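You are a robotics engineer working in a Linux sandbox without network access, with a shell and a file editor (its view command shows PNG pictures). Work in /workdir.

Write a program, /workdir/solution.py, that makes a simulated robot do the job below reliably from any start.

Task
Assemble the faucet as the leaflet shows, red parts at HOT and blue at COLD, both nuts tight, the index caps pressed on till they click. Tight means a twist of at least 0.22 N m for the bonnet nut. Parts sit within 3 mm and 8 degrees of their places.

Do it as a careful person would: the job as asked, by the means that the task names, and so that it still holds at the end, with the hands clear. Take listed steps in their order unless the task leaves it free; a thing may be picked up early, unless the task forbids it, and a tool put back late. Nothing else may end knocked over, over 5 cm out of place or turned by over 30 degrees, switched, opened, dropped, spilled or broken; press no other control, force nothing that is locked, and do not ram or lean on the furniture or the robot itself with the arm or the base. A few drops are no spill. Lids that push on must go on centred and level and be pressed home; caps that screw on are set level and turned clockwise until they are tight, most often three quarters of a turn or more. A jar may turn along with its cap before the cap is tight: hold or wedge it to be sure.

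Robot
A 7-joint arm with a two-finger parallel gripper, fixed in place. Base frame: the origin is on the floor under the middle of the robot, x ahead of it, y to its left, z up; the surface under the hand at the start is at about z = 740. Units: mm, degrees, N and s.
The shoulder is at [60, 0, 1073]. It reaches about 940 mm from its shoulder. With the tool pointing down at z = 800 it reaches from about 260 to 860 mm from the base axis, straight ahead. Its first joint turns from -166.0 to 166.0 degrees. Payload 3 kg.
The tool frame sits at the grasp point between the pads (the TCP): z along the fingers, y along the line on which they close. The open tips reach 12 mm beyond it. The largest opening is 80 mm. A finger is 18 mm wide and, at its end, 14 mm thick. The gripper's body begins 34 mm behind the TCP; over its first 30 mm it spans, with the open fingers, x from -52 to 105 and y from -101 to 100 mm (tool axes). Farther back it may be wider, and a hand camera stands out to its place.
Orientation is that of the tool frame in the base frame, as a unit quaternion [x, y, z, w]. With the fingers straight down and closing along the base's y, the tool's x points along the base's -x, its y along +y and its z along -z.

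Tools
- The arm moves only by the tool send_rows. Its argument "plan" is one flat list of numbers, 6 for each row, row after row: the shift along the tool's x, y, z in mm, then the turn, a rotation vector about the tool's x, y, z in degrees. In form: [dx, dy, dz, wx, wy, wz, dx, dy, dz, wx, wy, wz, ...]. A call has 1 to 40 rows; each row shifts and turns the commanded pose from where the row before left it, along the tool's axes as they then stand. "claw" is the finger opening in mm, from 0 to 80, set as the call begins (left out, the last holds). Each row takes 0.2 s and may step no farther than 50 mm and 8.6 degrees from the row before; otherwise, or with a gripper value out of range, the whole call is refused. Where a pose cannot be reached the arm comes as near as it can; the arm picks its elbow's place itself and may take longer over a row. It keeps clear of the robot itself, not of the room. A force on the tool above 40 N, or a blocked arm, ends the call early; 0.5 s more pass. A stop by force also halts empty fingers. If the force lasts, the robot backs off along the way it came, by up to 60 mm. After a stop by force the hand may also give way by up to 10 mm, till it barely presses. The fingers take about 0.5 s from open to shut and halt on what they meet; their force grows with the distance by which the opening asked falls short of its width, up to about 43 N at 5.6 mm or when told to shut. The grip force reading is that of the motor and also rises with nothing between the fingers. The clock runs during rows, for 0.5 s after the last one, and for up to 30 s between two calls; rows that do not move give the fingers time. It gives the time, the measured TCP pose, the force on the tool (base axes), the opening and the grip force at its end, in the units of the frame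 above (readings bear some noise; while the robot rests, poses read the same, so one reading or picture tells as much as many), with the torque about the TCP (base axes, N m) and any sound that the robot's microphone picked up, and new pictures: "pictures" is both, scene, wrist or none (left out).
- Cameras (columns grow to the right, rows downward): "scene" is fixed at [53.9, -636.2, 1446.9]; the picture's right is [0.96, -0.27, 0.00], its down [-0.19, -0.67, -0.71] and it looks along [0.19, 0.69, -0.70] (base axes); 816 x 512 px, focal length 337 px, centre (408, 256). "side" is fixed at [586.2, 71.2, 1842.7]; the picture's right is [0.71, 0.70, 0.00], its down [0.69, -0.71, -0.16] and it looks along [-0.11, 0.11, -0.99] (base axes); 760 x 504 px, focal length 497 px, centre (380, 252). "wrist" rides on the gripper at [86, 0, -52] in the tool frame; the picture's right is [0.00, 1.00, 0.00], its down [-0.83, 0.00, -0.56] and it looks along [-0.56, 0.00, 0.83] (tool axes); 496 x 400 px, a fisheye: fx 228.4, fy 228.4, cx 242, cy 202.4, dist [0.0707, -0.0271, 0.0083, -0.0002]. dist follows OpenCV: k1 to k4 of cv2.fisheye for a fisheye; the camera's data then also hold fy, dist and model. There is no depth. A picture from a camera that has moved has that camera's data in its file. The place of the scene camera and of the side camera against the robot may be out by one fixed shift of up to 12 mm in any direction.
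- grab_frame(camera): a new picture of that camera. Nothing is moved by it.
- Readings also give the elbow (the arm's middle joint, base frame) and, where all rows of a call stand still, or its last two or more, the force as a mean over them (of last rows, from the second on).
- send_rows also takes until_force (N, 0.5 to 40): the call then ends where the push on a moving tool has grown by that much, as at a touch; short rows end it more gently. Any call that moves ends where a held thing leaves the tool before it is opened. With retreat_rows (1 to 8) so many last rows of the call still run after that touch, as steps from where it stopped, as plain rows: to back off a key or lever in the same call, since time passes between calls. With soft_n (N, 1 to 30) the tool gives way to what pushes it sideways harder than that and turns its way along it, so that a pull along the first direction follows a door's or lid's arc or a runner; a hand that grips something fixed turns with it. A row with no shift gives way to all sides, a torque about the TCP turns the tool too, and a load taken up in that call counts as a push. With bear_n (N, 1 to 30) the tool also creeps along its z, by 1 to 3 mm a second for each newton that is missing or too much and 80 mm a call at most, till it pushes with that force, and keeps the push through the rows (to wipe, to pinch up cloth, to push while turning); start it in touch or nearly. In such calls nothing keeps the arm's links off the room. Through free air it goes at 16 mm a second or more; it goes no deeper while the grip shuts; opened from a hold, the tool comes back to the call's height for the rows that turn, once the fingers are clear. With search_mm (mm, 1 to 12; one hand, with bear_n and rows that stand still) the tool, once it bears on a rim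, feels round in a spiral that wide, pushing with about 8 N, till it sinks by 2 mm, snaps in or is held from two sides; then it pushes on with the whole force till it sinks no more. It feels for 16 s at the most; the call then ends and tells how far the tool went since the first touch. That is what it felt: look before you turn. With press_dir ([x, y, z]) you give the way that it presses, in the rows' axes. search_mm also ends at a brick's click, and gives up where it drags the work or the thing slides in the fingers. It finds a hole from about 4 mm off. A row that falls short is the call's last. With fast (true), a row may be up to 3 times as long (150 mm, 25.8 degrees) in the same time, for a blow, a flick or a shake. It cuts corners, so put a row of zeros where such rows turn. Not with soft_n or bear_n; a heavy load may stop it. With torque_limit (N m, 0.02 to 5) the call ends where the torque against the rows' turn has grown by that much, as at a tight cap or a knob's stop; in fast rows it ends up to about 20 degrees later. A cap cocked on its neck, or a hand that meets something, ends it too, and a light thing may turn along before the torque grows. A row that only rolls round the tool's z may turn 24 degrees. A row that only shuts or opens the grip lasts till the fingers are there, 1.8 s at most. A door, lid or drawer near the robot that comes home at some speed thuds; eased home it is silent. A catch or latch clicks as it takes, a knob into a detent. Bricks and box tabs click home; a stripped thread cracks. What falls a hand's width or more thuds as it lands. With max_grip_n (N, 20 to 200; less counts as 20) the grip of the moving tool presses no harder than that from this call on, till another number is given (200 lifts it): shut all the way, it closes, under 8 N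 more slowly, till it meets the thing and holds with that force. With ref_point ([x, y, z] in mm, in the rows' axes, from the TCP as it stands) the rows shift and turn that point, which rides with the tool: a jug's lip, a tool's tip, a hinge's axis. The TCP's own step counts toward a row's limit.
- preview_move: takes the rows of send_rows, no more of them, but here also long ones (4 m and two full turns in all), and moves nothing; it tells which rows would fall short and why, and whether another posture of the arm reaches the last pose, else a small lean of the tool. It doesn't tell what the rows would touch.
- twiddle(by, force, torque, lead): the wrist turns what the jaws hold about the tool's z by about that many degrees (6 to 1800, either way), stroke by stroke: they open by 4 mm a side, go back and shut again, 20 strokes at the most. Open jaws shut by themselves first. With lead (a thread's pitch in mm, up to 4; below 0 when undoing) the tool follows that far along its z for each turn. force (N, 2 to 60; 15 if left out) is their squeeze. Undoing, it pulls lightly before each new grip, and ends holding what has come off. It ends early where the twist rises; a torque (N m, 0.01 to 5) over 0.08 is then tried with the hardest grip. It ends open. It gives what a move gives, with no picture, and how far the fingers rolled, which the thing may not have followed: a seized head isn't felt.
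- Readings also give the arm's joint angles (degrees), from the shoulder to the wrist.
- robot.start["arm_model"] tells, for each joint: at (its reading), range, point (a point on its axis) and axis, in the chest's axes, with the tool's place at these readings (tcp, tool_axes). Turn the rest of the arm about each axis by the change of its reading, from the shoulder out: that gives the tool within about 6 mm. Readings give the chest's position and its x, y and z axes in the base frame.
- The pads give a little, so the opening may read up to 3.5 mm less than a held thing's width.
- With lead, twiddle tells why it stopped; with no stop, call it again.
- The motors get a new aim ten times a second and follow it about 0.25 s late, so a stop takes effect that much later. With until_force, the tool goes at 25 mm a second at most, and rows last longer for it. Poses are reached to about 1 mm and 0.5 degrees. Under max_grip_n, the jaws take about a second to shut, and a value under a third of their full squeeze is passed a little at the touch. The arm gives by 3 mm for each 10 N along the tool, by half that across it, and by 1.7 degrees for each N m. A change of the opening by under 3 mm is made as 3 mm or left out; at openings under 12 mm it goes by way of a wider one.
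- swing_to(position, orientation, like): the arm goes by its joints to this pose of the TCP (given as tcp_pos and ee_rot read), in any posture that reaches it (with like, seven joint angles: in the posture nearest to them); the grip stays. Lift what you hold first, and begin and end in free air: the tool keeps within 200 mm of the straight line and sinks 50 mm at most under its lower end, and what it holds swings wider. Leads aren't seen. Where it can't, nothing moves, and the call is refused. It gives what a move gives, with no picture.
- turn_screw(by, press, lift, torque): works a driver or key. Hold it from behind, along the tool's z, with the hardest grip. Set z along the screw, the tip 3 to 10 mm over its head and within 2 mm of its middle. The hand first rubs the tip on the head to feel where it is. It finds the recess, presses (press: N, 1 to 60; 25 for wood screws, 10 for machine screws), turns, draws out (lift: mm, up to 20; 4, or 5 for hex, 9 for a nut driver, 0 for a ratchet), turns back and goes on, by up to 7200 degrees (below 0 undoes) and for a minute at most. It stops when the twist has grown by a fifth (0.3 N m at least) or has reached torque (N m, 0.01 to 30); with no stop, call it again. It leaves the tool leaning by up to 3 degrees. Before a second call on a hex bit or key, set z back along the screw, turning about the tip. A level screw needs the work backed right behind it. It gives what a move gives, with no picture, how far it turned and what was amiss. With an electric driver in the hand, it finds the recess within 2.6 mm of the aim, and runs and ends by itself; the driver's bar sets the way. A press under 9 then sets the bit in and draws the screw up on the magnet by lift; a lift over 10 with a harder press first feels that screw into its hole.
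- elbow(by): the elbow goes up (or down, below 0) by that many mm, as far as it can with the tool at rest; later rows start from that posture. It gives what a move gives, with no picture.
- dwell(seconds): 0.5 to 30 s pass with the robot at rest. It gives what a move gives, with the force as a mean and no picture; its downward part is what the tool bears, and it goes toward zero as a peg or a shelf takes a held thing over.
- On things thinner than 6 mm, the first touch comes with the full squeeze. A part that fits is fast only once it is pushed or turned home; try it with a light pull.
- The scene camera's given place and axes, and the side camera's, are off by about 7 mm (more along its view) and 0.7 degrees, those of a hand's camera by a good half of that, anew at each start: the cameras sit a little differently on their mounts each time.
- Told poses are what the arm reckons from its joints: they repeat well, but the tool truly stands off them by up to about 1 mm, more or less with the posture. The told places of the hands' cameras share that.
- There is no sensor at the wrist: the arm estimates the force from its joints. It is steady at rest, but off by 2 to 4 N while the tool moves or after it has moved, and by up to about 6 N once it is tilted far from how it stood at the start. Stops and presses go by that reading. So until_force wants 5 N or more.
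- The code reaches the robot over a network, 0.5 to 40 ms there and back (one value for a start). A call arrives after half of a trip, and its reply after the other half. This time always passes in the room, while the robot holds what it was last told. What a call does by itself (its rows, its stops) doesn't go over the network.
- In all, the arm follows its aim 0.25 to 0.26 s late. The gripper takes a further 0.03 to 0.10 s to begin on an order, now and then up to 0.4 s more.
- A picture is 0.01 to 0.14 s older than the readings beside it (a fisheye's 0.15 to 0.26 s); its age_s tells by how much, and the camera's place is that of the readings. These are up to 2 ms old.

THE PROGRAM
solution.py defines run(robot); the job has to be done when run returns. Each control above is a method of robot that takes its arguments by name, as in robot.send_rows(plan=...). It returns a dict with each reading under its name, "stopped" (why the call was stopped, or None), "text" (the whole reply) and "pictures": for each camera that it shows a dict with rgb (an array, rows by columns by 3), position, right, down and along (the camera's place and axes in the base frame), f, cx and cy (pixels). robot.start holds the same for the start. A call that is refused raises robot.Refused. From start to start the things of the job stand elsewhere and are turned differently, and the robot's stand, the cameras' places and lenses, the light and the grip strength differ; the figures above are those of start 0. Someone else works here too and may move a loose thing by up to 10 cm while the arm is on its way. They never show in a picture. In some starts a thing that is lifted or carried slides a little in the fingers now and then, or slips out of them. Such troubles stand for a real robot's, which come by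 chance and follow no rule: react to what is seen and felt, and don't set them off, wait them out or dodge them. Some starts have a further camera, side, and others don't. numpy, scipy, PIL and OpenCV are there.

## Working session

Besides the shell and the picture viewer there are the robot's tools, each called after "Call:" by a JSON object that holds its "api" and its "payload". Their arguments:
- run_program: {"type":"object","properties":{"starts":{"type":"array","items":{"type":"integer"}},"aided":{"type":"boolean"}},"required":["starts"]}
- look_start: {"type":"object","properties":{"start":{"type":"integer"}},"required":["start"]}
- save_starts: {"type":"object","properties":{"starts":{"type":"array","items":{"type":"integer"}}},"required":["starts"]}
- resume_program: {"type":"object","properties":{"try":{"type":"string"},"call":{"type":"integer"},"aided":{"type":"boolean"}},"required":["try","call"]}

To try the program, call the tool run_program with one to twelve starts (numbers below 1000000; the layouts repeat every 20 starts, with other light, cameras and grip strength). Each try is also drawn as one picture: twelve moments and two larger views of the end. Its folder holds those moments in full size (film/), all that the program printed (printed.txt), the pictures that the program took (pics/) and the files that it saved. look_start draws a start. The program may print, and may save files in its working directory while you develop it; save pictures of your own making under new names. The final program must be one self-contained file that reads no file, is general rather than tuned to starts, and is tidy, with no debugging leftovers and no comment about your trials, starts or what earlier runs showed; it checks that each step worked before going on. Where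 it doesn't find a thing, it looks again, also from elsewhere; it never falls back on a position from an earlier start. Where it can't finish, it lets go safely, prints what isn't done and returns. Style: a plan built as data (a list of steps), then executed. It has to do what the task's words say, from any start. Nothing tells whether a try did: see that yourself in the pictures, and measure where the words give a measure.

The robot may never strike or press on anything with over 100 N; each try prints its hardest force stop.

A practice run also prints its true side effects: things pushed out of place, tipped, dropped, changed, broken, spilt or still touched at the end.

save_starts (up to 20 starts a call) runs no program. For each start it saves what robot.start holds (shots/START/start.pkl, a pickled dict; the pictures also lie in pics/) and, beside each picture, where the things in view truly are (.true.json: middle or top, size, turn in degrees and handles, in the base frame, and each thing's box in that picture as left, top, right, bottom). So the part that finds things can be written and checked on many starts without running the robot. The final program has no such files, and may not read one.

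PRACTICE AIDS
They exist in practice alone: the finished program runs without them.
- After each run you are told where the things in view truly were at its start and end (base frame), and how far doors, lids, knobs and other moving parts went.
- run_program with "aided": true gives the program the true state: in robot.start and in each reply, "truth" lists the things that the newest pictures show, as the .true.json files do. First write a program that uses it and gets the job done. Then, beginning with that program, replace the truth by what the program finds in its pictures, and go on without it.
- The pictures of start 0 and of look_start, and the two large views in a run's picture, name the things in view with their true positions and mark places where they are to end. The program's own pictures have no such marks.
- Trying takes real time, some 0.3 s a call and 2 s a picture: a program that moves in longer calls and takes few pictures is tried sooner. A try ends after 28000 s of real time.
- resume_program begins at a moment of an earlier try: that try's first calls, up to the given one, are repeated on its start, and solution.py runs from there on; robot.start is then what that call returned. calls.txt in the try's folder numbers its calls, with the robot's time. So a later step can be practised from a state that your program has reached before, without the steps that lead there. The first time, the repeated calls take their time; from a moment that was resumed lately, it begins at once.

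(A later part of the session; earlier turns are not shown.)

```bash
cd /workdir/dev/src; cat a_head.py b_view.py c_shapes.py
```

```text
"""Assemble a two-handle faucet from the loose parts on the table, as its leaflet shows.

The wrist camera finds the faucet, calibrates its own mount on the granite slab and maps
the table. PLAN then lists the parts in the leaflet's order. Each one is measured from
close by, gripped, watched in the hand, fitted by feel and checked in its place.
Units: mm, degrees, N and N m, in the robot's base frame.
"""
from dataclasses import dataclass, field
from functools import lru_cache
from itertools import chain, combinations, product

import cv2
import numpy as np
from scipy.optimize import least_squares
from scipy.spatial import cKDTree
from scipy.spatial.transform import Rotation

TABLE = 740.0
SHOULDER = np.array([60.0, 0.0, 1073.0])
UP = np.array([0.0, 0.0, 1.0])

# The faucet's own frame has x towards the leaflet, and y along the two valve necks.
SLAB_TOP, SLAB_HALF = TABLE + 25, (60.0, 120.0)
DECK_TOP, DECK_HALF = TABLE + 47, (28.0, 83.0)
NECK_TOP, NECK_Y = TABLE + 59.5, 51.0
STEM_TOP = DECK_TOP + 64
LABEL_X, LABEL_Y = -46.0, 70.5
ROD_HOLE_X = 19.3
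FRONT_LIMIT = -215.0  # parts are kept behind this x, well clear of the table's edge


class Failed(Exception):
    """A step could not be done."""


def turn(axis, degrees):
    return Rotation.from_euler(axis, degrees, degrees=True).as_matrix()


def wrap(degrees):
    return (degrees + 180.0) % 360.0 - 180.0


def bearing(vector):
    return float(np.degrees(np.arctan2(vector[1], vector[0])))


def heading(yaw):
    return turn("z", yaw)[:, 0]


def at_height(point, z):
    return np.array([point[0], point[1], z], float)


def unit(vector):
    return vector / (np.linalg.norm(vector, axis=-1, keepdims=True) + 1e-9)


def ramp(value, low, high):
    """0 at `low`, 1 at `high`, and level beyond them."""
    return np.clip((value - low) / (high - low), 0.0, 1.0)


def best_of(rated):
    """The item with the highest rating among (rating, item) pairs, or None."""
    return max(rated, key=lambda pair: pair[0], default=(0, None))[1]


def first(items):
    """The first item that isn't None, or None."""
    return next(filter(None, items), None)


def circle(radius, z=0.0, count=24):
    angle = (np.arange(count) + 0.5) * 2 * np.pi / count
    return np.stack([radius * np.cos(angle), radius * np.sin(angle), np.full(count, float(z))], 1)


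@dataclass
class Pose:
    p: np.ndarray
    R: np.ndarray = field(default_factory=lambda: np.eye(3))

    def __matmul__(self, other):
        return Pose(self.p + self.R @ other.p, self.R @ other.R)

    def inverse(self):
        return Pose(-self.R.T @ self.p, self.R.T)

    def out(self, points):
        """Points of this frame, in the frame around it."""
        return np.asarray(points, float) @ self.R.T + self.p

    def into(self, points):
        return (np.asarray(points, float) - self.p) @ self.R

    def moved(self, motion):
        """After a shift and a turn (a rotation vector), both in its own axes."""
        return self @ Pose(motion[:3], Rotation.from_rotvec(motion[3:], degrees=True).as_matrix())

    def motion_to(self, other):
        step = self.inverse() @ other
        return np.r_[step.p, Rotation.from_matrix(step.R).as_rotvec(degrees=True)]

    def shifted(self, shift):
        return Pose(self.p + shift, self.R)

    def at_z(self, z):
        return Pose(at_height(self.p, z), self.R)

    @property
    def tilt(self):
        return float(np.degrees(np.arccos(np.clip(self.R[2, 2], -1, 1))))


def hand_axes(yaw, lean=0.0):
    """Fingers down, the camera looking along `yaw`; a lean swings the camera's side up."""
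    return turn("z", yaw) @ turn("y", lean) @ np.diag([-1.0, 1.0, -1.0])


def hand_yaw(axes):
    return bearing([axes[1, 1], -axes[0, 1]])


# ---------------------------------------------------------------- pictures

CAMERA_AT = np.array([86.0, 0.0, -52.0])
CAMERA_AXES = Rotation.from_matrix([[0, -0.827, -0.562], [1, 0, 0], [0, -0.562, 0.827]]).as_matrix()


class View:
    """A wrist picture with the pose from which it was taken."""

    def __init__(self, picture, opening, mount, wood=None):
        self.focal = np.array([picture["f"], picture.get("fy", picture["f"])])
        self.centre = np.array([picture["cx"], picture["cy"]])
        self.dist = np.array(picture["dist"], float)
        axes = np.array([picture["right"], picture["down"], picture["along"]]).T
        self.told = Pose(np.array(picture["position"], float), Rotation.from_matrix(axes).as_matrix())
        self.tool = self.told @ Pose(CAMERA_AT, CAMERA_AXES).inverse()
        self.set_mount(mount)
        self.rgb = np.asarray(picture["rgb"])[..., :3].astype(np.float32)
        log = np.log(cv2.GaussianBlur(self.rgb, (0, 0), 0.9) + 8)
        tint = log[..., [0, 2]] - log[..., [1]]
        self.clear = self.clear_of_hand(opening)
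        if wood is None:
            warm = (tint[..., 0] - tint[..., 1] > 0.4) & (self.clear > 0)
            wood = np.median(tint[warm], 0) if warm.sum() > 2000 else np.array([0.3, -0.37])
        self.wood = wood
        self.colour = np.dstack([tint - wood, log.mean(2)]).astype(np.float32)
        self.shades = shades_of(self.colour, self.clear)
        down, right = np.gradient(self.colour, axis=(0, 1))
        self.edges = np.dstack([(a * b).sum(2) for a, b in ((right, right), (right, down), (down, down))])

    def set_mount(self, mount):
        """Correct the told camera pose by a shift and a turn in the camera's axes."""
        self.camera = self.told.moved(mount)

    def stretch(self, angle):
        return 1 + angle ** 2 * np.polyval(self.dist[::-1], angle ** 2)

    def project(self, points):
        q = self.camera.into(points)
        radius = np.hypot(q[..., 0], q[..., 1]) + 1e-9
        angle = np.minimum(np.arctan2(radius, q[..., 2]), 1.7)
        return self.centre + self.focal * q[..., :2] * (angle * self.stretch(angle) / radius)[..., None]

    def ray(self, pixels):
        d = (np.asarray(pixels, float) - self.centre) / self.focal
        radius = np.hypot(d[..., 0], d[..., 1]) + 1e-9
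        angle = radius
        for _ in range(8):
            angle = radius / self.stretch(angle)
        return np.concatenate([d * (np.sin(angle) / radius)[..., None], np.cos(angle)[..., None]], -1) @ self.camera.R.T

    def on_plane(self, pixels, z):
        ray = self.ray(pixels)
        return self.camera.p + ray * ((z - self.camera.p[2]) / np.minimum(ray[..., 2], -1e-3))[..., None]

    def clear_of_hand(self, opening):
        """1 where the picture shows the room, 0 at the hand and outside the lens's circle."""
        mask = np.zeros(self.rgb.shape[:2], np.uint8)
        cv2.circle(mask, tuple(int(c) for c in self.centre), int(1.13 * self.focal[0]), 1, -1)
        edge = self.project(self.tool.out([[30, y, -32] for y in range(-100, 101, 10)]))
        body = np.vstack([edge, [[2000, edge[-1, 1]], [2000, 2000], [-2000, 2000], [-2000, edge[0, 1]]]])
        cv2.fillPoly(mask, [body.astype(np.int32)], 0)
        for side in (-1, 1):
            corners = [[x, side * (opening / 2 + y), z] for x in (-10, 10) for y, z in
                       ((0, 12), (14, 12), (0, -36), (27, -22), (27, -36))]
            hull = cv2.convexHull(self.project(self.tool.out(corners)).astype(np.int32))
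            cv2.fillConvexPoly(mask, hull, 0)
        return mask.astype(np.float32)

    @staticmethod
    def sample(image, pixels):
        """The image at an array of pixels of any shape."""
        flat = np.asarray(pixels, np.float32).reshape(-1, 2)
        grid = np.resize(flat, (len(flat) // 1024 + 1, 1024, 2))
        values = cv2.remap(image, grid, None, cv2.INTER_LINEAR)
        return values.reshape(-1, *image.shape[2:])[:len(flat)].reshape(pixels.shape[:-1] + image.shape[2:])

    def shows(self, points):
        return self.sample(self.clear, self.project(points)) > 0.5


def shades_of(colour, clear):
    """How much each pixel looks like each material, from 0 to 1."""
    red, blue, light = np.moveaxis(colour, 2, 0)
    wood = ramp(np.hypot(red, blue), 0.28, 0.14)
    weight = wood * clear + 1e-4
    wood_light = cv2.GaussianBlur(light * weight, (0, 0), 30) / cv2.GaussianBlur(weight, (0, 0), 30)
    return {"red": ramp(red, 0.15, 0.4) * ramp(blue, -0.15, 0.05),
            "blue": ramp(blue - red, 0.9, 1.3),
            "brass": ramp(-blue - 0.5 * red, 0.18, 0.4),
            "grey": ramp(blue - red, 0.22, 0.4) * ramp(blue - red, 1.0, 0.8),
            "dark": ramp(wood_light - light, 0.15, 0.45),
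            "wood": wood}


def blend(views, points, material):
    """How much each point looks like the material, over the views that show it."""
    total, count = 0.0, 1e-3
    for view in views:
        pixels = view.project(points)
        clear = view.sample(view.clear, pixels)
        total, count = total + clear * view.sample(view.shades[material], pixels), count + clear
    return total / count


def plane_grid(frame, half, step):
    """Points on a frame's xy plane; rows run along its x, columns along its y."""
    x, y = np.meshgrid(*(np.arange(-h, h + step / 2, step) for h in half), indexing="ij")
    return frame.out(np.stack([x, y, np.zeros_like(x)], -1))


def peaks(score, spacing, least):
    """The local maxima of a score map, best first."""
    score = score.astype(np.float32)
    top = (score >= cv2.dilate(score, np.ones((spacing, spacing), np.uint8))) & (score > least)
    found = []
    for cell in sorted(map(tuple, np.argwhere(top)), key=lambda c: -score[c]):
        if all(max(abs(cell[0] - c[0]), abs(cell[1] - c[1])) > spacing // 2 for c in found):
            found.append(cell)
    return found


def summit(score):
    """Where a score map is highest, to a fraction of a cell; None if that is on its border."""
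    i, j = np.unravel_index(np.argmax(score), score.shape)
    if not (0 < i < score.shape[0] - 1 and 0 < j < score.shape[1] - 1):
        return None
    lines = score[i - 1:i + 2, j], score[i, j - 1:j + 2]
    return np.array([i, j]) + [(a - c) / (2 * (a - 2 * b + c) - 1e-9) for a, b, c in lines]
# ---------------------------------------------------------------- round things and their outlines

@dataclass(frozen=True)
class Kind:
    """A round thing, with its origin at the middle of its foot and z along its axis."""
    name: str
    profile: tuple  # (radius, height), from the foot up
    rims: tuple = ()  # further circles that may show, as (radius, height)
    shade: str = ""  # the material that shows however it rests
    marks: tuple = ()  # (material, radius, height) of circles that show that material while it stands
    hub: float = 0.0  # the height of the middle of its bulk
    grip: float = 0.0  # the TCP's height over the foot when it is held upright
    bore: float = 0.0  # the radius of the hollow that goes right through it
    wall: float = 0.0  # the opening at which the fingers hold it by its wall, if they can
    contrast: float = 0.1  # the least score of its outline where it shows well
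    flipped: float = 0.87  # the weight that its upside-down outline gets against those of its other poses
    rest: float = 0.0  # the height of its foot over the table while it waits
    slope: float = 0.0  # of its axis when it lies on its side

    @property
    def height(self):
        return self.profile[-1][1]

    @property
    def radius(self):
        return max(radius for radius, _ in self.profile)

    @property
    def width(self):
        """Its width between the pads."""
        return 2 * float(self.radius_at(self.grip - np.arange(11)).max())

    def radius_at(self, heights):
        radii, levels = np.transpose(self.profile)
        return np.interp(heights, levels, radii, left=0, right=0)

    @lru_cache(maxsize=None)
    def surface(self):
        """Points on its mantle, no more than some 6 mm apart."""
        heights = np.r_[np.arange(0, self.height, 6), [z for _, z in self.profile]]
        return np.vstack([circle(r, z, int(r) + 4) for r, z in zip(self.radius_at(heights), heights)])

    def outline(self, eye):
        """Points on the edges that show from `eye`, and the edges' directions there."""
        points = [circle(radius, z, int(3 * radius) + 8) for radius, z in self.profile + self.rims]
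        directions = [unit(np.cross(UP, ring)) for ring in points]
        away = np.hypot(*eye[:2])
        for (low, high), side in product(zip(self.profile, self.profile[1:]), (-1, 1)):
            count = int((high[1] - low[1]) / 2 * away / np.linalg.norm(eye))
            if away > 2 * low[0] and count > 1:
                limb = turn("z", bearing(eye) + side * np.degrees(np.arccos(low[0] / away)))
                points.append(np.linspace(limb @ [low[0], 0, low[1]], limb @ [high[0], 0, high[1]], count + 2)[1:-1])
                directions.append(np.tile(unit(points[-1][1] - points[-1][0]), (count, 1)))
        points, directions = np.vstack(points), np.vstack(directions)
        sight = points[:, None] + unit(eye - points)[:, None] * np.arange(1, 90, 1.0)[:, None]
        radial = np.hypot(sight[..., 0], sight[..., 1])
        shown = ~((radial < self.radius_at(sight[..., 2]) - 0.2) & (radial > self.bore + 0.2)).any(1)
        return points[shown], directions[shown]

    def tipping(self, degrees):
        """The motions that tip it about its hub, round its x and its y."""
        shift = np.radians(degrees) * self.hub
        return np.array([[0, shift, 0, degrees, 0, 0], [-shift, 0, 0, 0, degrees, 0]])


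def cartridge(colour):
    return Kind(f"{colour} cartridge", ((9.5, 0), (9.5, 22), (4, 22.1), (4, 64)), shade=colour,
                marks=((colour, 7, 11), ("brass", 1.5, 56)), hub=11, grip=50)


def cap(colour):
    return Kind(f"{colour} cap", ((9.4, 0), (9.4, 13), (7.9, 15)), rims=((4.4, 0),), shade=colour,
                marks=((colour, 5, 9), (colour, 2, 14)), hub=7.5, grip=18.5, flipped=1.2)


RED_CARTRIDGE, BLUE_CARTRIDGE, RED_CAP, BLUE_CAP = cartridge("red"), cartridge("blue"), cap("red"), cap("blue")
NUT = Kind("bonnet nut", ((18.1, 0), (18.1, 20)), rims=((4.8, 20), (13.5, 0)), shade="brass",
           marks=(("brass", 13, 12),), hub=10, grip=23.5, flipped=1.2)
COLLAR = Kind("collar", ((24.5, 0), (22.5, 26)), rims=((20, 26), (19.5, 0)), shade="grey",
              marks=(("dark", 10, 22),), hub=13, grip=30, bore=20, wall=6)
KNOB = Kind("knob", ((22.5, 0), (25.2, 11), (25.2, 21), (21.3, 31), (17, 34)), rims=((10.2, 34), (3.5, 0)),
            shade="grey", marks=(("grey", 18, 20),), hub=17, grip=22, contrast=0.055, flipped=0.75)
ROD = Kind("lift rod", ((2, 0), (2, 76), (6.9, 76.1), (6.9, 89), (4.9, 91)), shade="grey",
           marks=(("grey", 3, 90), ("wood", 14, 90)), hub=84, grip=84, rest=5, slope=3.7)
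ROD_BLOCK = Kind("rod block", ((36, 0), (36, 30), (18, 30.1)))
NECK = Kind("valve neck", ((13.6, 0), (13.6, NECK_TOP - DECK_TOP)), rims=((10.2, NECK_TOP - DECK_TOP),))
SEARCH_ORDER = (RED_CARTRIDGE, BLUE_CARTRIDGE, NUT, KNOB, RED_CAP, BLUE_CAP, COLLAR, ROD)  # the most distinct first


@dataclass(eq=False)
class Thing:
    kind: Kind
    pose: Pose

    @property
    def hub(self):
        return self.pose.out([0, 0, self.kind.hub])

    @property
    def upright(self):
        return self.pose.tilt < 20

    @property
    def lying(self):
        return 20 <= self.pose.tilt < 160

    def points(self):
        return self.pose.out(self.kind.surface())

    def gap(self, points):
        """How far the points stay from the cylinder round it; below 0 where one is inside."""
        x, y, z = self.pose.into(points).T
        return np.maximum(np.hypot(x, y) - self.kind.radius, np.abs(z - self.kind.height / 2) - self.kind.height / 2).min()


def edge_strengths(view, kind, pose, motions):
    """For each motion of the pose and each point of the outline, how well an edge in the picture follows it."""
    points, directions = kind.outline(pose.into(view.camera.p))
    pixels = view.project(pose.out(points))
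    shown = view.sample(view.clear, pixels) > 0.99
    if shown.sum() < 10:
        return np.zeros((len(motions), 1))
    a, b = unit(view.project(pose.out(points + 0.1 * directions)) - pixels)[shown].T
    turns = Rotation.from_rotvec(motions[:, 3:], degrees=True).as_matrix()
    moved = points[shown] @ turns.transpose(0, 2, 1) + motions[:, None, :3]
    xx, xy, yy = np.moveaxis(view.sample(view.edges, view.project(pose.out(moved))), -1, 0)
    along = a * a * xx + 2 * a * b * xy + b * b * yy
    return np.abs(xx + yy - along) ** 0.25 - np.abs(along) ** 0.25


def align(views, kind, pose, freedoms):
    """The pose whose outline fits the views best, and that fit's score.

    Each row of `freedoms` is a motion that the pose may make, at most, in either direction.
    """
    for scale, count in ((1.0, 25 if len(freedoms) < 3 else 15), (0.15, 9), (0.04, 7)):
        motions = np.array(list(product(np.linspace(-scale, scale, count), repeat=len(freedoms)))) @ freedoms
        scores = np.mean([edge_strengths(view, kind, pose, motions).mean(1) for view in views], 0)
        pose = pose.moved(motions[np.argmax(scores)])
    return pose, scores.max()


def sideways(reach):
    return np.eye(6)[:2] * reach


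def slid(view, kind, hold):
    """The held thing's new pose in the tool frame, where it has clearly slid or swung between the pads; or None."""
    pivot = np.array([0, 0, kind.grip - 6])
    slides = np.array(list(product(np.arange(-2, 28.1, 1), np.arange(-32, 32.1, 2))))
    motions = np.array([[*(pivot - turn("y", swing) @ (pivot + drop * UP)), 0, swing, 0] for drop, swing in slides])
    scores = edge_strengths(view, kind, view.tool @ hold, motions).mean(1)
    if scores[(np.abs(slides) <= (2, 4)).all(1)].max() < 0.7 * scores.max():
        return hold.moved(motions[np.argmax(scores)])
    return None


def shows_at(view, kind, pose):
    """Whether both the outline and the material of such a thing show at this pose."""
    pose, outline = align([view], kind, pose, sideways(5))
    return outline > kind.contrast and blend([view], pose.out(kind.surface()), kind.shade).mean() > 0.2


def evidence(views, thing):
    """How much of the pictures' edges the thing explains; an edge that fails to show counts against it."""
    return sum((edge_strengths(view, thing.kind, thing.pose, np.zeros((1, 6))) - 0.05).sum() for view in views)


def resting_poses(kind, spot):
    """The ways to rest with the hub over a spot, upright first: each a pose and the motions it is unsure by."""
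    yield Pose(spot + kind.rest * UP), sideways(12)
    if kind.height < 2 * kind.radius:
        yield Pose(spot + kind.height * UP, turn("x", 180)), sideways(12)
    for yaw in range(0, 360, 30):
        axes = turn("z", yaw) @ turn("y", 90 - kind.slope)
        yield Pose(spot + kind.radius * UP - kind.hub * axes[:, 2], axes), np.vstack([np.eye(6)[1:3] * 12, kind.tipping(15)[0]])


def identify(views, kind, spot):
    """The thing of this kind that rests near the spot, whichever way up, or None."""
    rated = []
    for pose, freedoms in resting_poses(kind, spot):
        pose, outline = align(views, kind, pose, freedoms)
        thing = Thing(kind, pose)
        if outline > 0.07 and blend(views, thing.points(), kind.shade).mean() > 0.08:
            rated.append((evidence(views, thing) * (1.0 if thing.upright or thing.lying else kind.flipped), thing))
    return best_of(rated)


def ring_mean(views, grid, material, radius, z):
    """How much a ring round each cell of the grid, lifted by z, shows the material."""
    step = np.linalg.norm((grid[0, 1] - grid[0, 0])[:2])
    size = int(radius / step) + 1
    x, y = np.mgrid[-size:size + 1, -size:size + 1] * step
    ring = ramp(np.abs(np.hypot(x, y) - radius), step, 0)
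    return cv2.filter2D(blend(views, grid + z * UP, material), -1, ring / ring.sum())


def on_wood(views, grid, kind):
    """How much the table's wood surrounds a thing of this kind at each cell of the grid."""
    return ramp(ring_mean(views, grid, "wood", kind.radius + 14, 0), 0.15, 0.5)


def find_standing(views, grid, free, wanted):
    """What looks like the wanted kinds, standing on the `free` cells of a table grid; the likeliest first."""
    found = []
    for kind in sorted(set(wanted), key=SEARCH_ORDER.index):
        likely = np.min([ring_mean(views, grid, material, radius, kind.rest + z) for material, radius, z in kind.marks], 0)
        likely = cv2.GaussianBlur(likely * on_wood(views, grid, kind), (0, 0), 1) * free
        candidates = []
        for cell in peaks(likely, 9, 0.2)[:45]:
            pose = Pose(grid[cell] + kind.rest * UP)
            near = [view for view in views if view.shows(pose.out([[0, 0, 0], [0, 0, kind.height]])).all()
                    and np.linalg.norm((view.camera.p - pose.p)[:2]) < 430]
            if near:
                pose, outline = align(near, kind, pose, sideways(10))
                marks = min(blend(near, pose.out(circle(radius, z)), material).mean() for material, radius, z in kind.marks)
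                if outline > 0.06 and marks > 0.3:
                    candidates.append((outline * marks, Thing(kind, pose)))
        found += [thing for _, thing in sorted(candidates, key=lambda candidate: -candidate[0])]
    return found


def sift(things, wanted):
    """The first of the things that make up the wanted kinds without standing in each other's places."""
    kept = []
    for thing in things:
        if sum(other.kind is thing.kind for other in kept) < wanted.count(thing.kind) and all(
                np.linalg.norm((thing.hub - other.hub)[:2]) > thing.kind.radius + other.kind.radius - 5 for other in kept):
            kept.append(thing)
    return kept
```

```bash
cd /workdir/dev/src; cat d_faucet.py e_scene.py f_arm.py
```

```text
# ---------------------------------------------------------------- the faucet

def spot_faucet(view):
    """The faucet's frame as one picture shows it: two brass necks on a grey slab, with wood all round. Or None."""
    grid = plane_grid(Pose(at_height(view.camera.p, NECK_TOP - 6)), (800, 800), 4)
    brass = cv2.GaussianBlur(view.sample(view.shades["brass"] * view.clear, view.project(grid)), (0, 0), 2.0)
    spots = [at_height(grid[cell], SLAB_TOP) for cell in peaks(brass, 9, 0.25)[:16]]
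    local = plane_grid(Pose(np.zeros(3)), (84, 150), 6).reshape(-1, 3)
    margin = np.max(np.abs(local[:, :2]) - SLAB_HALF, 1)
    rated = []
    for left, right in product(spots, spots):
        frame = Pose((left + right) / 2, turn("z", bearing(left - right) - 90))
        if abs(np.linalg.norm(left - right) - 2 * NECK_Y) > 14 or frame.R[:, 0] @ (frame.p - SHOULDER) < 0:
            continue
        slab, around = (points[view.shows(points)] for points in (frame.out(local[margin < -4]), frame.out(local[margin > 14])))
        if len(slab) > 0.7 * np.sum(margin < -4) and len(around) > 0.4 * np.sum(margin > 14):
            stone = np.mean(blend([view], slab, "grey") - blend([view], slab, "wood"))
            if stone > 0.5 and blend([view], around, "wood").mean() > 0.45:
                rated.append((stone, frame))
    return best_of(rated)


def read_labels(views, frame):
    """The side of the red HOT label, +1 or -1 along the faucet's y."""
    label = plane_grid(Pose(np.array([LABEL_X, LABEL_Y, 0])), (6, 16), 2).reshape(-1, 3)
    labels = frame.out([label, label * [1, -1, 1]])
    contrast = np.subtract(*(blend(views, labels, "red") - blend(views, labels, "blue")).mean(1))
    if abs(contrast) < 0.15:
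        raise Failed("the HOT and COLD labels do not show")
    return int(np.sign(contrast))


def calibrate(views, frame):
    """The correction of the camera's mount that makes all views agree on the slab's speckles."""
    spots = [(x, y) for x in (-45, 45) for y in range(-100, 101, 25)] + [(x, y) for x in (-15, 15) for y in (-103, 103)]
    half, mount = 12, np.zeros(6)
    for reach in (22, 4):
        window = plane_grid(Pose(np.zeros(3)), (half + reach,) * 2, 1.0)
        pairs = []
        for spot in spots:
            tiles = {}
            for view in views:
                pixels = view.project(frame.out(window + [*spot, 0]))
                if view.sample(view.clear, pixels[reach:-reach, reach:-reach]).min() > 0.5:
                    tile = view.sample(view.rgb[..., 1].copy(), pixels)
                    tiles[view] = cv2.GaussianBlur(tile, (0, 0), 0.9) - cv2.GaussianBlur(tile, (0, 0), 4)
            for one, other in combinations(tiles, 2):
                match = cv2.matchTemplate(tiles[other], tiles[one][reach:-reach, reach:-reach], cv2.TM_CCOEFF_NORMED)
                shift = summit(match) if match.max() > 0.6 else None
                if shift is not None:
                    ends = frame.out([[*spot, 0], [*(spot + shift - reach), 0]])
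                    pairs.append([views.index(one), *one.project(ends[0]), views.index(other), *other.project(ends[1])])
        if len(pairs) < 20:
            raise Failed("the slab shows too little to calibrate the camera on")
        sightings = np.reshape(pairs, (-1, 3))

        def mismatch(guess):
            points = np.zeros((len(sightings), 3))
            for index, view in enumerate(views):
                view.set_mount(guess)
                own = sightings[:, 0] == index
                points[own] = view.on_plane(sightings[own, 1:], SLAB_TOP)
            return np.r_[(points[::2] - points[1::2])[:, :2].ravel(), guess[:3] * 0.02, guess[3:] * 0.2]

        for scale in (3.0, 0.3):
            mount = least_squares(mismatch, mount, loss="cauchy", f_scale=scale).x
        mismatch(mount)
    return mount


def measure_necks(frame, views):
    """The faucet's frame from its two necks; `views` holds, for each side, views from above that neck."""
    necks = {}
    for side in (1, -1):
        guess = Pose(at_height(frame.out([0, side * NECK_Y, 0]), DECK_TOP))
        pose, score = align(views[side], NECK, guess, sideways(18))
        if score < 0.12:
            raise Failed("a valve neck does not show")
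        necks[side] = pose.p
    if abs(np.linalg.norm(necks[1] - necks[-1]) - 2 * NECK_Y) > 3:
        raise Failed("the valve necks are not as far apart as they should be")
    return Pose(at_height((necks[1] + necks[-1]) / 2, SLAB_TOP), turn("z", bearing(necks[1] - necks[-1]) - 90))


def spot_leaflet(views, frame):
    """The middle of the leaflet's front edge, with x towards its back, or None."""
    paper = np.zeros((13, 93), bool)
    paper[6:, 4:-4] = True
    kernel = np.where(paper, 1 / paper.sum(), -1 / (~paper).sum())
    best, best_score = None, 0.3
    for yaw in range(-30, 31, 2):
        axes = frame.R @ turn("z", yaw)
        grid = plane_grid(Pose(at_height(frame.out([200, 0, 0]), TABLE), axes), (160, 450), 5)
        score = cv2.filter2D(blend(views, grid, "grey"), -1, kernel, borderType=cv2.BORDER_REPLICATE)
        if score.max() > best_score:
            best, best_score = Pose(grid[np.unravel_index(np.argmax(score), score.shape)], axes), score.max()
    return best
# ---------------------------------------------------------------- room for the hand

def sheet(corner, along, across, spacing):
    """Points that cover a parallelogram."""
    a, b = (np.linspace(0, 1, int(np.linalg.norm(side) / spacing) + 2) for side in (along, across))
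    return (np.array(corner) + a[:, None, None] * along + b[:, None] * across).reshape(-1, 3)


def faucet_points(frame):
    """Points on the slab, the deck, the spout with its aerator, and the necks."""
    faces = [sheet([-x, -y, z], [2 * x, 0, 0], [0, 2 * y, 0], 8)
             for (x, y), z in ((SLAB_HALF, SLAB_TOP), (DECK_HALF, DECK_TOP), ((12, 140), TABLE + 8))]
    faces += [sheet([9, -14, NECK_TOP - depth], [-122, 0, 19.5], [0, 28, 0], 7) for depth in (4, 14, 24)]
    faces.append(circle(10, DECK_TOP - 4) - [100, 0, 0])
    faces += [circle(14, NECK_TOP) + [0, y, 0] for y in (-NECK_Y, NECK_Y)]
    return frame.at_z(0).out(np.vstack(faces))


def leaflet_points(edge):
    """Points on the leaflet's sloping face and the sides of its stand, with a margin."""
    faces = [sheet([-10, -218, 0], [193, 0, 265], [0, 436, 0], 14)]
    faces += [sheet([-10 + run, y, 0], [0, 0, run * 265 / 193], [14, 0, 0], 14) for run in range(20, 200, 28) for y in (-218, 218)]
    return edge.out(np.vstack(faces))


def hand_boxes(opening):
    """Centres and half sizes, in the tool frame, of boxes round the fingers, the gripper, the camera and the flange."""
    fingers = [[[-9, side * opening / 2, z], [9, side * (opening / 2 + thickness), z + 23]]
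               for side in (-1, 1) for z, thickness in ((-11, 14), (-34, 18))]
    corners = np.array(fingers + [[[-18, -98, -70], [18, 98, -34]], [[-32, -101, -100], [32, 101, -70]],
                                  [[-54, -22, -100], [0, 22, -43]], [[0, -20, -100], [105, 20, -68]],
                                  [[62, -20, -100], [105, 20, -45]], [[-55, -90, -260], [55, 90, -100]]])
    return corners.mean(1), np.ptp(corners, axis=1) / 2


def wrist_centre(pose):
    """The wrist lies 207 mm behind the TCP and 88 mm aside, towards the shoulder."""
    flange = pose.out([0, 0, -207])
    inward = SHOULDER - flange
    return flange + 88 * unit(inward - (inward @ pose.R[:, 2]) * pose.R[:, 2])


def headroom(pose, opening):
    """The height of the hand's or the wrist's lowest point over the table."""
    centres, halves = hand_boxes(opening)
    return min(*(pose.out(centres)[:, 2] - halves @ np.abs(pose.R[2])), wrist_centre(pose)[2] - 80) - TABLE


def clearance(points, pose, opening):
    """The least gap between the points and the hand or the wrist; the table must not be grazed at all."""
    if headroom(pose, opening) < 2:
        return -np.inf
    wrist = wrist_centre(pose)
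    across = unit(np.cross(pose.R[:, 2], SHOULDER - wrist))
    balls = wrist - 65 * across, wrist + 65 * across, wrist + 110 * unit(SHOULDER + 80 * UP - wrist)
    gap = min(np.linalg.norm(points - ball, axis=1).min() for ball in balls) - 65
    (centres, halves), local = hand_boxes(opening), pose.into(points)
    beyond = np.abs(local[np.abs(local[:, :2]).max(1) < 140, None] - centres) - halves
    return np.min(np.linalg.norm(np.maximum(beyond, 0), axis=2) + np.minimum(beyond.max(2), 0), initial=gap)
# ---------------------------------------------------------------- the arm

TWISTS = (-60.0, 190.0)  # the hand's yaw against the arm's bearing, as far as the wrist turns freely
REST = [0.0] * 6
PLAY = 11.0  # by which the open fingers are wider than what they are to grip


def azimuth(point):
    return bearing(point - SHOULDER)


def twist(pose):
    middle = np.mean(TWISTS)
    return wrap(hand_yaw(pose.R) - azimuth(pose.p) - middle) + middle


def within_reach(pose):
    return np.linalg.norm(wrist_centre(pose) - SHOULDER) < 712


def awkwardness(pose):
    """Grows as the wrist turns from the middle of its range, and as the hand comes close to the robot's body."""
    return (twist(pose) / 70 - 1) ** 2 + max(380 - np.linalg.norm((pose.p - SHOULDER)[:2]), 0) / 15


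def drawn_in(pose, radius):
    """The pose, brought no farther than `radius` from the arm's first axis."""
    outward = at_height(pose.p - SHOULDER, 0)
    return pose.shifted(-unit(outward) * max(np.linalg.norm(outward) - radius, 0))


def between(start, goal, step, swing):
    """Poses along the straight way to `goal`, turning the way round that the wrist allows."""
    roll = twist(goal) - twist(start) + wrap(azimuth(goal.p) - azimuth(start.p))
    rest = Rotation.from_matrix((turn("z", roll) @ start.R).T @ goal.R).as_rotvec()
    angle = np.hypot(roll, np.degrees(np.linalg.norm(rest)))
    count = int(np.ceil(max(np.linalg.norm(goal.p - start.p) / step, angle / swing, 1)))
    return [Pose(start.p + t * (goal.p - start.p), turn("z", t * roll) @ start.R @ Rotation.from_rotvec(t * rest).as_matrix())
            for t in np.arange(1, count + 1) / count]


class Arm:
    """Moves to poses in the base frame, keeps the newest readings, and keeps track of what it holds."""

    def __init__(self, robot):
        self.robot, self.clicks = robot, 0
        self.held = None
        self.hold, self.span = None, 0.0  # the held thing's pose in the tool frame, and its width between the pads
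        self.read(robot.start)
        self.aim = self.pose

    def read(self, reply):
        self.pose = Pose(np.array(reply["tcp_pos"], float), Rotation.from_quat(reply["ee_rot"]).as_matrix())
        self.opening = reply["opening"]
        self.force = np.array(reply["ft_force"], float)
        self.torque = reply["wrist_torque"][2]
        self.elbow = np.array(reply["elbow"], float)
        self.text = reply["text"]
        self.clicks += "snap" in self.text
        self.stopped = bool(reply["stopped"]) or "out of reach" in self.text
        if self.stopped:
            self.aim = self.pose
        if self.held:
            self.held.pose = self.pose @ self.hold
            if self.opening < self.span / 2 or "left the tool" in self.text:
                thing, self.aim = self.held, self.pose
                thing.pose = Pose(at_height(thing.hub, TABLE))
                self.open(self.span + PLAY)
                raise Failed(f"the {thing.kind.name} slipped out of the fingers")
        return reply

    def send(self, rows, **options):
        return self.read(self.robot.send_rows(plan=[float(value) for row in rows for value in row], **options))

    def move(self, *goals, step=45.0, swing=8.0, **options):
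        """Go to the goals in turn. False where the arm was stopped on the way."""
        poses = [self.aim]
        for goal in goals:
            if np.abs(poses[-1].motion_to(goal)).max() > 0.01:
                poses += poses[1:][-1:] + between(poses[-1], goal, step, swing)
        rows = [a.motion_to(b) for a, b in zip(poses, poses[1:])] or [REST]
        for done in range(0, len(rows), 40):
            self.send(rows[done:done + 40], **options)
            if self.stopped:
                return False
        self.aim = poses[-1]
        return True

    def lift(self, rise, **options):
        return self.move(self.aim.shifted(rise * UP), step=15, **options)

    def roll(self, degrees):
        """Turn the hand clockwise; the torque against that, as it then reads."""
        self.move(self.aim.moved(np.array([0, 0, 0, 0, 0, degrees])))
        return self.torque

    def lower(self, z, step=2.0, force=6.0):
        """Go straight down to z, or till something is touched. True at a touch."""
        above = self.aim
        if self.move(above.at_z(z), step=step, until_force=force):
            return False
        if "row's line" in self.text:
            self.aim = above.at_z(self.pose.p[2])
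        return True

    def feel_down(self, force, reach):
        """Bear straight down, and feel round for an opening."""
        self.send([REST] * 2, bear_n=force, search_mm=reach, press_dir=[float(value) for value in -self.aim.R[2]])
        self.aim = self.pose

    def shut(self, width, force=200):
        """Shut the fingers. True where they halt on something of this width."""
        self.send([REST] * 3, claw=0, max_grip_n=force)
        return abs(self.opening - width + 1) < 4

    def open(self, opening):
        """Let go. A jolt may halt the fingers, so they are asked again till they are open."""
        self.held = None
        for _ in range(4):
            self.send([REST] * 3, claw=float(opening))
            if self.opening > opening - 3.5 and not self.stopped:
                return
        raise Failed("the fingers do not open")

    def take(self, thing, level, span):
        """Grip the thing at this level of its axis. Unless they take it by its ends, the pads bring the axis into their plane."""
        if not self.shut(span):
            self.open(span + PLAY)
            raise Failed(f"the fingers did not close on the {thing.kind.name}")
        self.held, self.span, self.hold = thing, span, self.pose.inverse() @ thing.pose
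        if abs(self.hold.R[1, 2]) < 0.7:
            axes = turn("y", np.degrees(np.arctan2(self.hold.R[0, 2], self.hold.R[2, 2])))
            x, y, z = self.hold.out([0, 0, level])
            self.hold = Pose([x, np.sign(y) * (thing.kind.radius_at(level) - span / 2), z] - level * axes[:, 2], axes)

    def picture(self):
        """A wrist picture, taken once the hand has come to rest."""
        return self.send([REST], pictures="wrist")["pictures"]["wrist"]

    def settle(self):
        """In free air, bring the reckoned aim halfway to the measured pose."""
        self.aim = self.aim.moved(self.aim.motion_to(self.pose) / 2)

    def raise_elbow(self):
        """Bring the elbow back over the line from shoulder to wrist, if it has swung aside."""
        aside = unit(np.cross(UP, wrist_centre(self.pose) - SHOULDER))
        if abs((self.elbow - SHOULDER) @ aside) > 90:
            self.read(self.robot.elbow(by=200))
```

```bash
cd /workdir/dev/src; cat g_bench.py h_work.py
```

```text
# ---------------------------------------------------------------- looking and moving at the bench

YAWS = range(0, 360, 10)
LOOK_HEIGHT = TABLE + 192  # of the camera, for a close look; the fingertips then clear the finished faucet
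SURVEY_HEIGHT = TABLE + 340
CROSSING_HEIGHT = TABLE + 115  # of the TCP, at the least; the fingertips then clear any loose part


class Bench:
    """What is known of the table, and the arm's safe ways over it."""

    def __init__(self, robot, parts):
        self.arm = Arm(robot)
        self.mount, self.wood = np.zeros(6), None
        self.faucet = self.leaflet = self.hot_side = self.block = None
        self.fixtures = np.zeros((0, 3))
        self.wanted = list(parts)  # the kinds that are not fitted yet
        self.loose, self.fitted = [], []
        self.barred = []  # poses that the arm failed to get to

    def obstacles(self, without=None):
        things = self.loose + self.fitted + [self.block]
        return np.vstack([self.fixtures] + [thing.points() for thing in things if thing not in (None, without, self.arm.held)])

    def may_reach(self, pose):
        return within_reach(pose) and TWISTS[0] <= twist(pose) <= TWISTS[1] and not any(
            np.linalg.norm(pose.motion_to(other)) < 25 for other in self.barred)

    def roomiest(self, ways, opening, thing=None, least=4.0):
        """Of the ways (lists of poses), the one with ample room that needs the least turning; or None.

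        `thing` is gripped at a way's first pose and taken along.
        """
        points, now, rated = self.obstacles(thing), twist(self.arm.aim), []
        for way in ways:
            if not all(map(self.may_reach, way)) or clearance(points, way[0], opening) < least:
                continue
            gap = min(clearance(points, pose, opening) for pose in way)
            loads = [Thing(thing.kind, pose @ way[0].inverse() @ thing.pose) for pose in way[1:] if thing]
            if gap >= least and all(load.gap(points) > min(thing.gap(points), 0) - 2 for load in loads):
                rated.append((min(gap, 16) - 0.005 * abs(twist(way[0]) - now) - awkwardness(way[0]), way))
        return best_of(rated)

    def way_to(self, goal):
        """Poses to pass on the way: up, across by the lowest and shortest clear route, and down."""
        arm, points = self.arm, self.obstacles()

        def clear(pose):
            return within_reach(pose) and clearance(points, pose, arm.opening) > 10 and not (
                arm.held and Thing(arm.held.kind, pose @ arm.hold).gap(points) < 10)

        if not len(points):
            return [goal]
        for rise, radius in sorted(product(range(0, 330, 30), (900, 740, 640, 540)), key=lambda way: way[0] - way[1] / 4):
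            up, over = (pose.at_z(max(pose.p[2], CROSSING_HEIGHT + rise)) for pose in (arm.aim, goal))
            way = [up, drawn_in(up, radius), drawn_in(over, radius), over]
            if all(clear(pose) for a, b in zip(way, way[1:]) for pose in between(a, b, 20, 10)):
                return way + [goal]
        return None

    def travel(self, goal, **options):
        way = self.way_to(goal)
        if not (way and self.arm.move(*way, **options)):
            self.barred.append(goal)
            raise Failed("the arm was stopped on its way" if way else "there is no clear way for the hand")

    def look(self):
        return View(self.arm.picture(), self.arm.opening, self.mount, self.wood)

    def look_from(self, pose, **options):
        self.travel(pose, **options)
        view = self.look()
        self.arm.settle()
        return view

    def camera_at(self, point, yaw):
        axes = hand_axes(yaw)
        return Pose(point - axes @ (CAMERA_AT + CAMERA_AXES @ self.mount[:3]), axes)

    def over_table(self, x, y, z, yaw=0.0):
        """The pose that puts the camera over a place given in the faucet's frame."""
        return drawn_in(self.camera_at(at_height(self.faucet.out([x, y, 0]), z), bearing(self.faucet.R[:, 0]) + yaw), 770)

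    def in_sight(self, eye, thing):
        """Whether nothing else stands between the eye and the thing."""
        line = np.linspace(thing.hub, eye, 40)[4:]
        return cKDTree(line).query(self.obstacles(thing))[0].min() > thing.kind.radius / 2 + 4

    def look_at(self, thing, offsets=(0, 86, 150), yaws=YAWS):
        """A close view of the thing, with the camera set back by the first offset that will do; or None."""
        for offset, radius, rise in product(offsets, (900, 780), (0, 60)):
            above = at_height(thing.hub, LOOK_HEIGHT + rise)
            poses = (drawn_in(self.camera_at(above - offset * heading(yaw), yaw), radius) for yaw in yaws)
            way = self.roomiest(([pose] for pose in poses if self.in_sight(pose.out(CAMERA_AT), thing)), 80, least=12)
            if way:
                return self.look_from(way[0])
        return None

    def look_round(self, thing):
        """Slanting views of the thing from two sides, as far as there is room for them."""
        views = [self.look_at(thing, (130, 86))]
        across = [yaw for yaw in YAWS if 60 < abs(wrap(yaw - hand_yaw(self.arm.aim.R))) < 120]
        return list(filter(None, views + [self.look_at(thing, (130, 86), across)]))

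    def find_faucet(self):
        """Spot the faucet, from the start pose or on a sweep round the robot, and confirm it from above."""
        arm = self.arm
        found = spot_faucet(View(arm.robot.start["pictures"]["wrist"], arm.robot.start["opening"], self.mount))
        arm.move(arm.aim.at_z(max(arm.aim.p[2], SURVEY_HEIGHT - 20)), claw=80)
        for sweep in (None, 20, 60, -25, 100, -65, 0, 40, 80):
            if sweep is not None:
                place = at_height(SHOULDER + 450 * heading(sweep), SURVEY_HEIGHT + 20)
                found = spot_faucet(self.look_from(Pose(place, hand_axes(sweep))))
            if found:
                self.faucet = found
                view = self.look_from(self.over_table(-110, 0, SURVEY_HEIGHT))
                found = spot_faucet(view)
            if found:
                self.faucet, self.wood = found, view.wood
                return view
        raise Failed("the faucet is nowhere to be seen")

    def map_table(self):
        """Find the faucet, calibrate the camera on it, and find the leaflet and the loose parts."""
        wide = [self.find_faucet()]
        wide += [self.look_from(self.over_table(-170, y, z)) for y, z in
                 ((300, SURVEY_HEIGHT), (-300, SURVEY_HEIGHT), (0, SURVEY_HEIGHT - 80))]
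        self.note_fixtures(wide)
        close = {1: [], -1: []}
        for side, yaw in ((1, -45), (-1, 5), (1, 135), (-1, 185)):
            neck = at_height(self.faucet.out([0, side * NECK_Y, 0]), LOOK_HEIGHT)
            close[side].append(self.look_from(self.camera_at(neck, azimuth(neck) + yaw)))
        for _ in range(2):
            self.mount = calibrate(wide + close[1] + close[-1], self.faucet)
            self.faucet = measure_necks(self.faucet, close)
        self.hot_side = read_labels(wide + close[1] + close[-1], self.faucet)
        self.note_fixtures(wide)
        self.note_parts(wide)
        for round_ in (1, 2):
            if len(self.loose) < len(self.wanted):
                self.survey(round_)

    def note_fixtures(self, views):
        self.leaflet = spot_leaflet(views, self.faucet)
        self.fixtures = np.vstack([faucet_points(self.faucet)] + ([leaflet_points(self.leaflet)] if self.leaflet else []))

    def floor(self, points):
        """The points, brought down to the deck, the slab or the table beneath them."""
        offset = np.abs(self.faucet.into(points)[..., :2])
        z = np.select([(offset < DECK_HALF).all(-1), (offset < SLAB_HALF).all(-1)], [DECK_TOP, SLAB_TOP], TABLE)
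        return np.concatenate([points[..., :2], z[..., None]], -1)

    def table_grid(self):
        """Points over the whole table, and which of them lie clear of the leaflet."""
        grid = plane_grid(Pose(at_height(self.faucet.out([30, 0, 0]), TABLE), self.faucet.R), (300, 570), 3)
        if self.leaflet is None:
            return grid, np.ones(grid.shape[:2], bool)
        return grid, (np.abs(self.leaflet.into(grid)[..., :2] - [96, 0]) > (104, 218)).any(-1)

    def note_parts(self, views):
        """Note the parts that the views show; those that they miss stay noted where they were."""
        grid, clear = self.table_grid()
        found = find_standing(views, grid, clear & (self.floor(grid)[..., 2] == TABLE), self.wanted)
        self.loose = sorted(sift(found + self.loose, self.wanted), key=lambda thing: np.linalg.norm(thing.pose.p - self.faucet.p))
        for thing in self.loose:
            if thing.kind is ROD:
                self.block = Thing(ROD_BLOCK, thing.pose.at_z(TABLE))

    def survey(self, round_):
        """Look the table over again, from other places in each round."""
        x, shift, yaw = ((-170, 0, 0), (-40, 60, 60), (-200, -60, 0))[round_ % 3]
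        views = [self.look_from(self.over_table(x, y + shift, SURVEY_HEIGHT, yaw)) for y in (300, 0, -300)]
        self.note_parts(views)
        return views

    def suspects(self, views, kind):
        """Guesses at a fallen part: where its material shows and nothing that is known explains that."""
        grid, clear = self.table_grid()
        floor = self.floor(grid)
        likely = cv2.GaussianBlur(blend(views, floor + kind.radius * UP, kind.shade), (0, 0), kind.radius / 6)
        if kind.shade == "grey":
            likely *= on_wood(views, grid, kind)
        marks = [circle(10) + [x, side * y, 0] for x, y in ((0, NECK_Y), (LABEL_X, LABEL_Y - 8), (LABEL_X, LABEL_Y + 8))
                 for side in (-1, 1)]
        known = np.vstack([self.faucet.out(np.vstack(marks))] + [thing.points() for thing in self.loose + self.fitted])
        clear &= cKDTree(known[:, :2]).query(grid[..., :2], distance_upper_bound=20)[0] > 12
        return [Thing(kind, Pose(floor[cell])) for cell in peaks(likely, 15, 0.15) if clear[cell]][:4]

    def measure(self, thing):
        """Look at the thing from close by, and note where and how it rests. False where it is not there."""
        kind = thing.kind
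        for _ in range(3):
            view = self.look_at(thing)
            seen = view and identify([view], kind, self.floor(thing.hub))
            if not seen:
                return False
            moved, thing.pose = np.linalg.norm((seen.hub - thing.hub)[:2]), seen.pose
            if moved < 7:
                break
        if not thing.upright:
            seen = identify([view] + self.look_round(thing), kind, self.floor(thing.hub))
            thing.pose = (seen or thing).pose
        elif kind is ROD:
            self.block = Thing(ROD_BLOCK, thing.pose.at_z(TABLE))
            thing.pose = align([view] + self.look_round(thing), ROD, thing.pose, ROD.tipping(8))[0]
        return bool(seen)

    def find(self, kind):
        """A loose thing of this kind, measured from close by. Where it is gone, the table is looked over again."""
        candidates = [thing for thing in self.loose if thing.kind is kind][:1]
        for round_ in range(4):
            if round_:
                views = self.survey(round_ - 1)
                candidates = [thing for thing in self.loose if thing.kind is kind] + self.suspects(views, kind)
            for thing in candidates:
                found = self.measure(thing)
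                self.loose = [other for other in self.loose if other is not thing]
                if found:
                    self.loose.insert(0, thing)
                    return thing
        raise Failed(f"no {kind.name} is to be seen")
# ---------------------------------------------------------------- handling the parts

@dataclass
class Grip:
    """How a thing is taken: where along its axis, and at which opening."""
    level: float
    span: float

    def pose(self, thing, yaw, lean):
        """The hand's pose for taking the resting thing so."""
        axes = hand_axes(yaw, lean)
        pose = Pose(thing.pose.out([0, 0, self.level]) - 6 * axes[:, 2], axes)
        tips = pose.out([[-9, 0, 12], [9, 0, 12]])[:, 2].min()
        return pose.shifted(max(thing.points()[:, 2].min() + (2.5 if thing.lying else 5) - tips, 0) * UP)


def standing_grips(thing):
    """Grips on a standing thing, each with a group of poses to take it from; the best first."""
    kind = thing.kind
    grip = Grip(kind.grip - 6 if thing.upright else kind.hub, kind.width)
    groups = [[grip.pose(thing, yaw, lean) for yaw, lean in product(YAWS, {slant, -slant})]
              for slant in ((0, 15, 25, 35, 45) if thing.upright else (45, 35, 25, 0))]
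    for group in groups:
        yield grip, group
    for group in groups[:3] if kind.wall and thing.upright else ():
        aside = (kind.width - kind.wall) / 2
        yield Grip(grip.level, kind.wall), [pose.shifted(side * aside * pose.R[:, 1]) for pose in group for side in (-1, 1)]


def lying_grips(thing):
    """Likewise for a thing on its side: first the grips that can stand it up, then any that can move it."""
    kind, along = thing.kind, bearing(thing.pose.R[:, 2])
    grip = Grip(max(kind.hub, kind.grip - 10), kind.width)
    for lean in (45, 35, -25, 20, -10, 0):
        yield grip, [grip.pose(thing, along + (180 if lean < 0 else 0), lean)]
    for skew, level in product((0, 20), (kind.hub, kind.height - 6, kind.height / 2)):
        grip = Grip(level, 2 * kind.radius_at(level))
        yield grip, [grip.pose(thing, along + yaw + side * skew, lean)
                     for yaw, side, lean in product((0, 180), (-1, 1), (0, 25, -25))]
    if kind.height + PLAY < 80:
        grip = Grip(kind.height / 2, kind.height)
        yield grip, [grip.pose(thing, along + yaw, lean).shifted(shift * heading(along + 90))
                     for yaw, shift, lean in product((-90, 90), (0, -4, 4), (0, 25, -25))]


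def rising(pose, top):
    """Poses from this one straight up to the height `top`."""
    return [pose.at_z(z) for z in np.linspace(pose.p[2], top, 5)]


class Handler(Bench):
    """Takes loose parts up and sets them down."""

    picked_at = None  # the hand's pose when it took the part that it holds

    def come_down(self, thing, hover, goal, span):
        """Bring the open hand over the thing, see that it is still there, and go down to the goal's height."""
        arm, kind = self.arm, thing.kind
        view = self.look_from(hover, claw=span + PLAY)
        if self.in_sight(view.camera.p, thing) and align([view], kind, thing.pose, sideways(3))[1] < 0.05:
            raise Failed(f"the {kind.name} is no longer where it was")
        if arm.lower(goal.p[2], step=4) and arm.lower(goal.p[2]):
            self.barred.append(goal)
            arm.move(arm.aim.at_z(hover.p[2]))
            raise Failed(f"the hand met something on its way down to the {kind.name}")

    def has_slid(self, view):
        """Whether the view shows the held thing shifted in the fingers; its new pose is then noted."""
        hold = slid(view, self.arm.held.kind, self.arm.hold)
        self.arm.hold = hold or self.arm.hold
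        return bool(hold)

    def pick(self, thing):
        """Grip the thing and lift it clear. False where the hand has no room for that."""
        arm, top = self.arm, thing.points()[:, 2].max() + 32
        for grip, poses in lying_grips(thing) if thing.lying else standing_grips(thing):
            way = self.roomiest((rising(pose, top) for pose in poses), grip.span + PLAY, thing, 2 if thing.lying else 4)
            if way:
                self.come_down(thing, way[-1], way[0], grip.span)
                self.picked_at = way[0]
                arm.take(thing, grip.level, grip.span)
                arm.lift(45)
                if thing.upright and self.has_slid(self.look()):
                    arm.lower(way[0].p[2])
                    self.let_go(top + 30)
                    raise Failed(f"the {thing.kind.name} slid in the fingers and was put back")
                return True
        return False

    def draw_out(self, thing):
        """Reach in low, take a hemmed-in thing with the fingertips, and slide it into the open."""
        arm, span, top = self.arm, thing.kind.width, thing.points()[:, 2].max() + 45
        grip = Grip(thing.kind.grip - 6 if thing.upright else thing.kind.hub, span)

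        def ways(short, pull):
            for yaw, lean in product(range(0, 360, 3), (-30, 35, 42, 48)):
                out = np.sign(lean) * heading(yaw)
                inner = grip.pose(thing, yaw, lean).shifted(short * out)
                if self.faucet.into(thing.hub + pull * out)[0] > FRONT_LIMIT:
                    way = [inner.shifted(back * out) for back in range(0, pull + 1, 10)]
                    yield way[:-1] + rising(way[-1], top)

        way = first(self.roomiest(ways(short, pull), span + PLAY, thing, least) for (short, least), pull in
                    product(((0, 4), (span / 7, 4), (span / 3.6, 4), (span / 3.6, -8)), (80, 40)))
        if way is None or thing.lying:
            raise Failed(f"there is no room to grip the {thing.kind.name}")
        inner, outer, hover = way[0], way[-5], way[-1]
        self.come_down(thing, hover, outer, span)
        try:
            if not (arm.move(inner, step=4, until_force=6) or arm.move(inner, step=2, until_force=6)):
                self.barred.append(inner)
                raise Failed(f"the hand met something on its way in to the {thing.kind.name}")
            arm.take(thing, grip.level, span)
            arm.move(inner.shifted(1.5 * UP), outer.shifted(1.5 * UP), step=6)
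            arm.lower(outer.p[2] - 1)
        finally:
            arm.open(span + PLAY)
            arm.move(outer, hover, step=15)

    def let_go(self, top):
        """Open the fingers and rise to the height `top`."""
        self.arm.open(self.arm.span + PLAY)
        self.arm.move(self.arm.aim.at_z(top), step=20)

    def free_spots(self):
        """Spots on the table in the middle of the arm's reach, the roomy and near ones first."""
        middle = Pose(at_height(self.faucet.out([-50, 0, 0]), TABLE), self.faucet.R)
        spots = plane_grid(middle, (140, 420), 20).reshape(-1, 3)
        gaps = cKDTree(self.obstacles()[:, :2]).query(spots[:, :2])[0] - self.arm.held.kind.radius
        stretch = np.abs(np.linalg.norm((spots - SHOULDER)[:, :2], axis=1) - 520)
        order = np.argsort(np.linalg.norm(spots - self.arm.pose.p, axis=1) + 6 * np.maximum(stretch, 60) - 8 * np.minimum(gaps, 80))
        return spots[order][gaps[order] > 10][:40:4]

    def set_down(self):
        """Put the held thing on a free spot: upright if the hand can lean that far, else flat.

        Where no spot is free, it goes back to where it was taken.
        """
        arm, kind, opening = self.arm, self.arm.held.kind, self.arm.span + PLAY

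        def resting(yaw, lean):
            """The hand's pose that has the thing's hub over the origin and its lowest point on that level."""
            load = Thing(kind, Pose(np.zeros(3), hand_axes(yaw, lean)) @ arm.hold)
            return Pose(-at_height(load.hub, load.points()[:, 2].min()), hand_axes(yaw, lean))

        def miss(lean):
            tilt = (resting(0, lean) @ arm.hold).tilt
            stands = kind is not ROD and tilt < 0.7 * np.degrees(np.arctan2(kind.radius, kind.hub))
            return (tilt if stands else 90 + abs(tilt - 90)) + 0.01 * abs(lean)

        leans = [lean for lean in range(-60, 61, 5) if headroom(resting(0, lean).shifted(TABLE * UP), opening) > 3]
        way = first(self.roomiest((rising(resting(yaw, lean).shifted(spot), CROSSING_HEIGHT) for yaw in YAWS), opening)
                    for lean, spot in product(sorted(leans, key=miss), self.free_spots()))
        goal = way[0] if way else self.picked_at
        self.travel(goal.shifted(30 * UP))
        arm.lower(goal.p[2] - 6)
        self.let_go(CROSSING_HEIGHT)

    def fetch(self, kind):
        """Have a part of this kind upright in the upright hand; the rod may be held at a slant."""
        for _ in range(5):
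            self.arm.raise_elbow()
            thing = self.find(kind)
            if not self.pick(thing):
                self.draw_out(thing)
            elif self.arm.span == kind.width and self.arm.hold.tilt > (125 if kind is ROD else 176):
                return
            else:
                self.set_down()
        raise Failed(f"the {kind.name} cannot be gripped straight")
```

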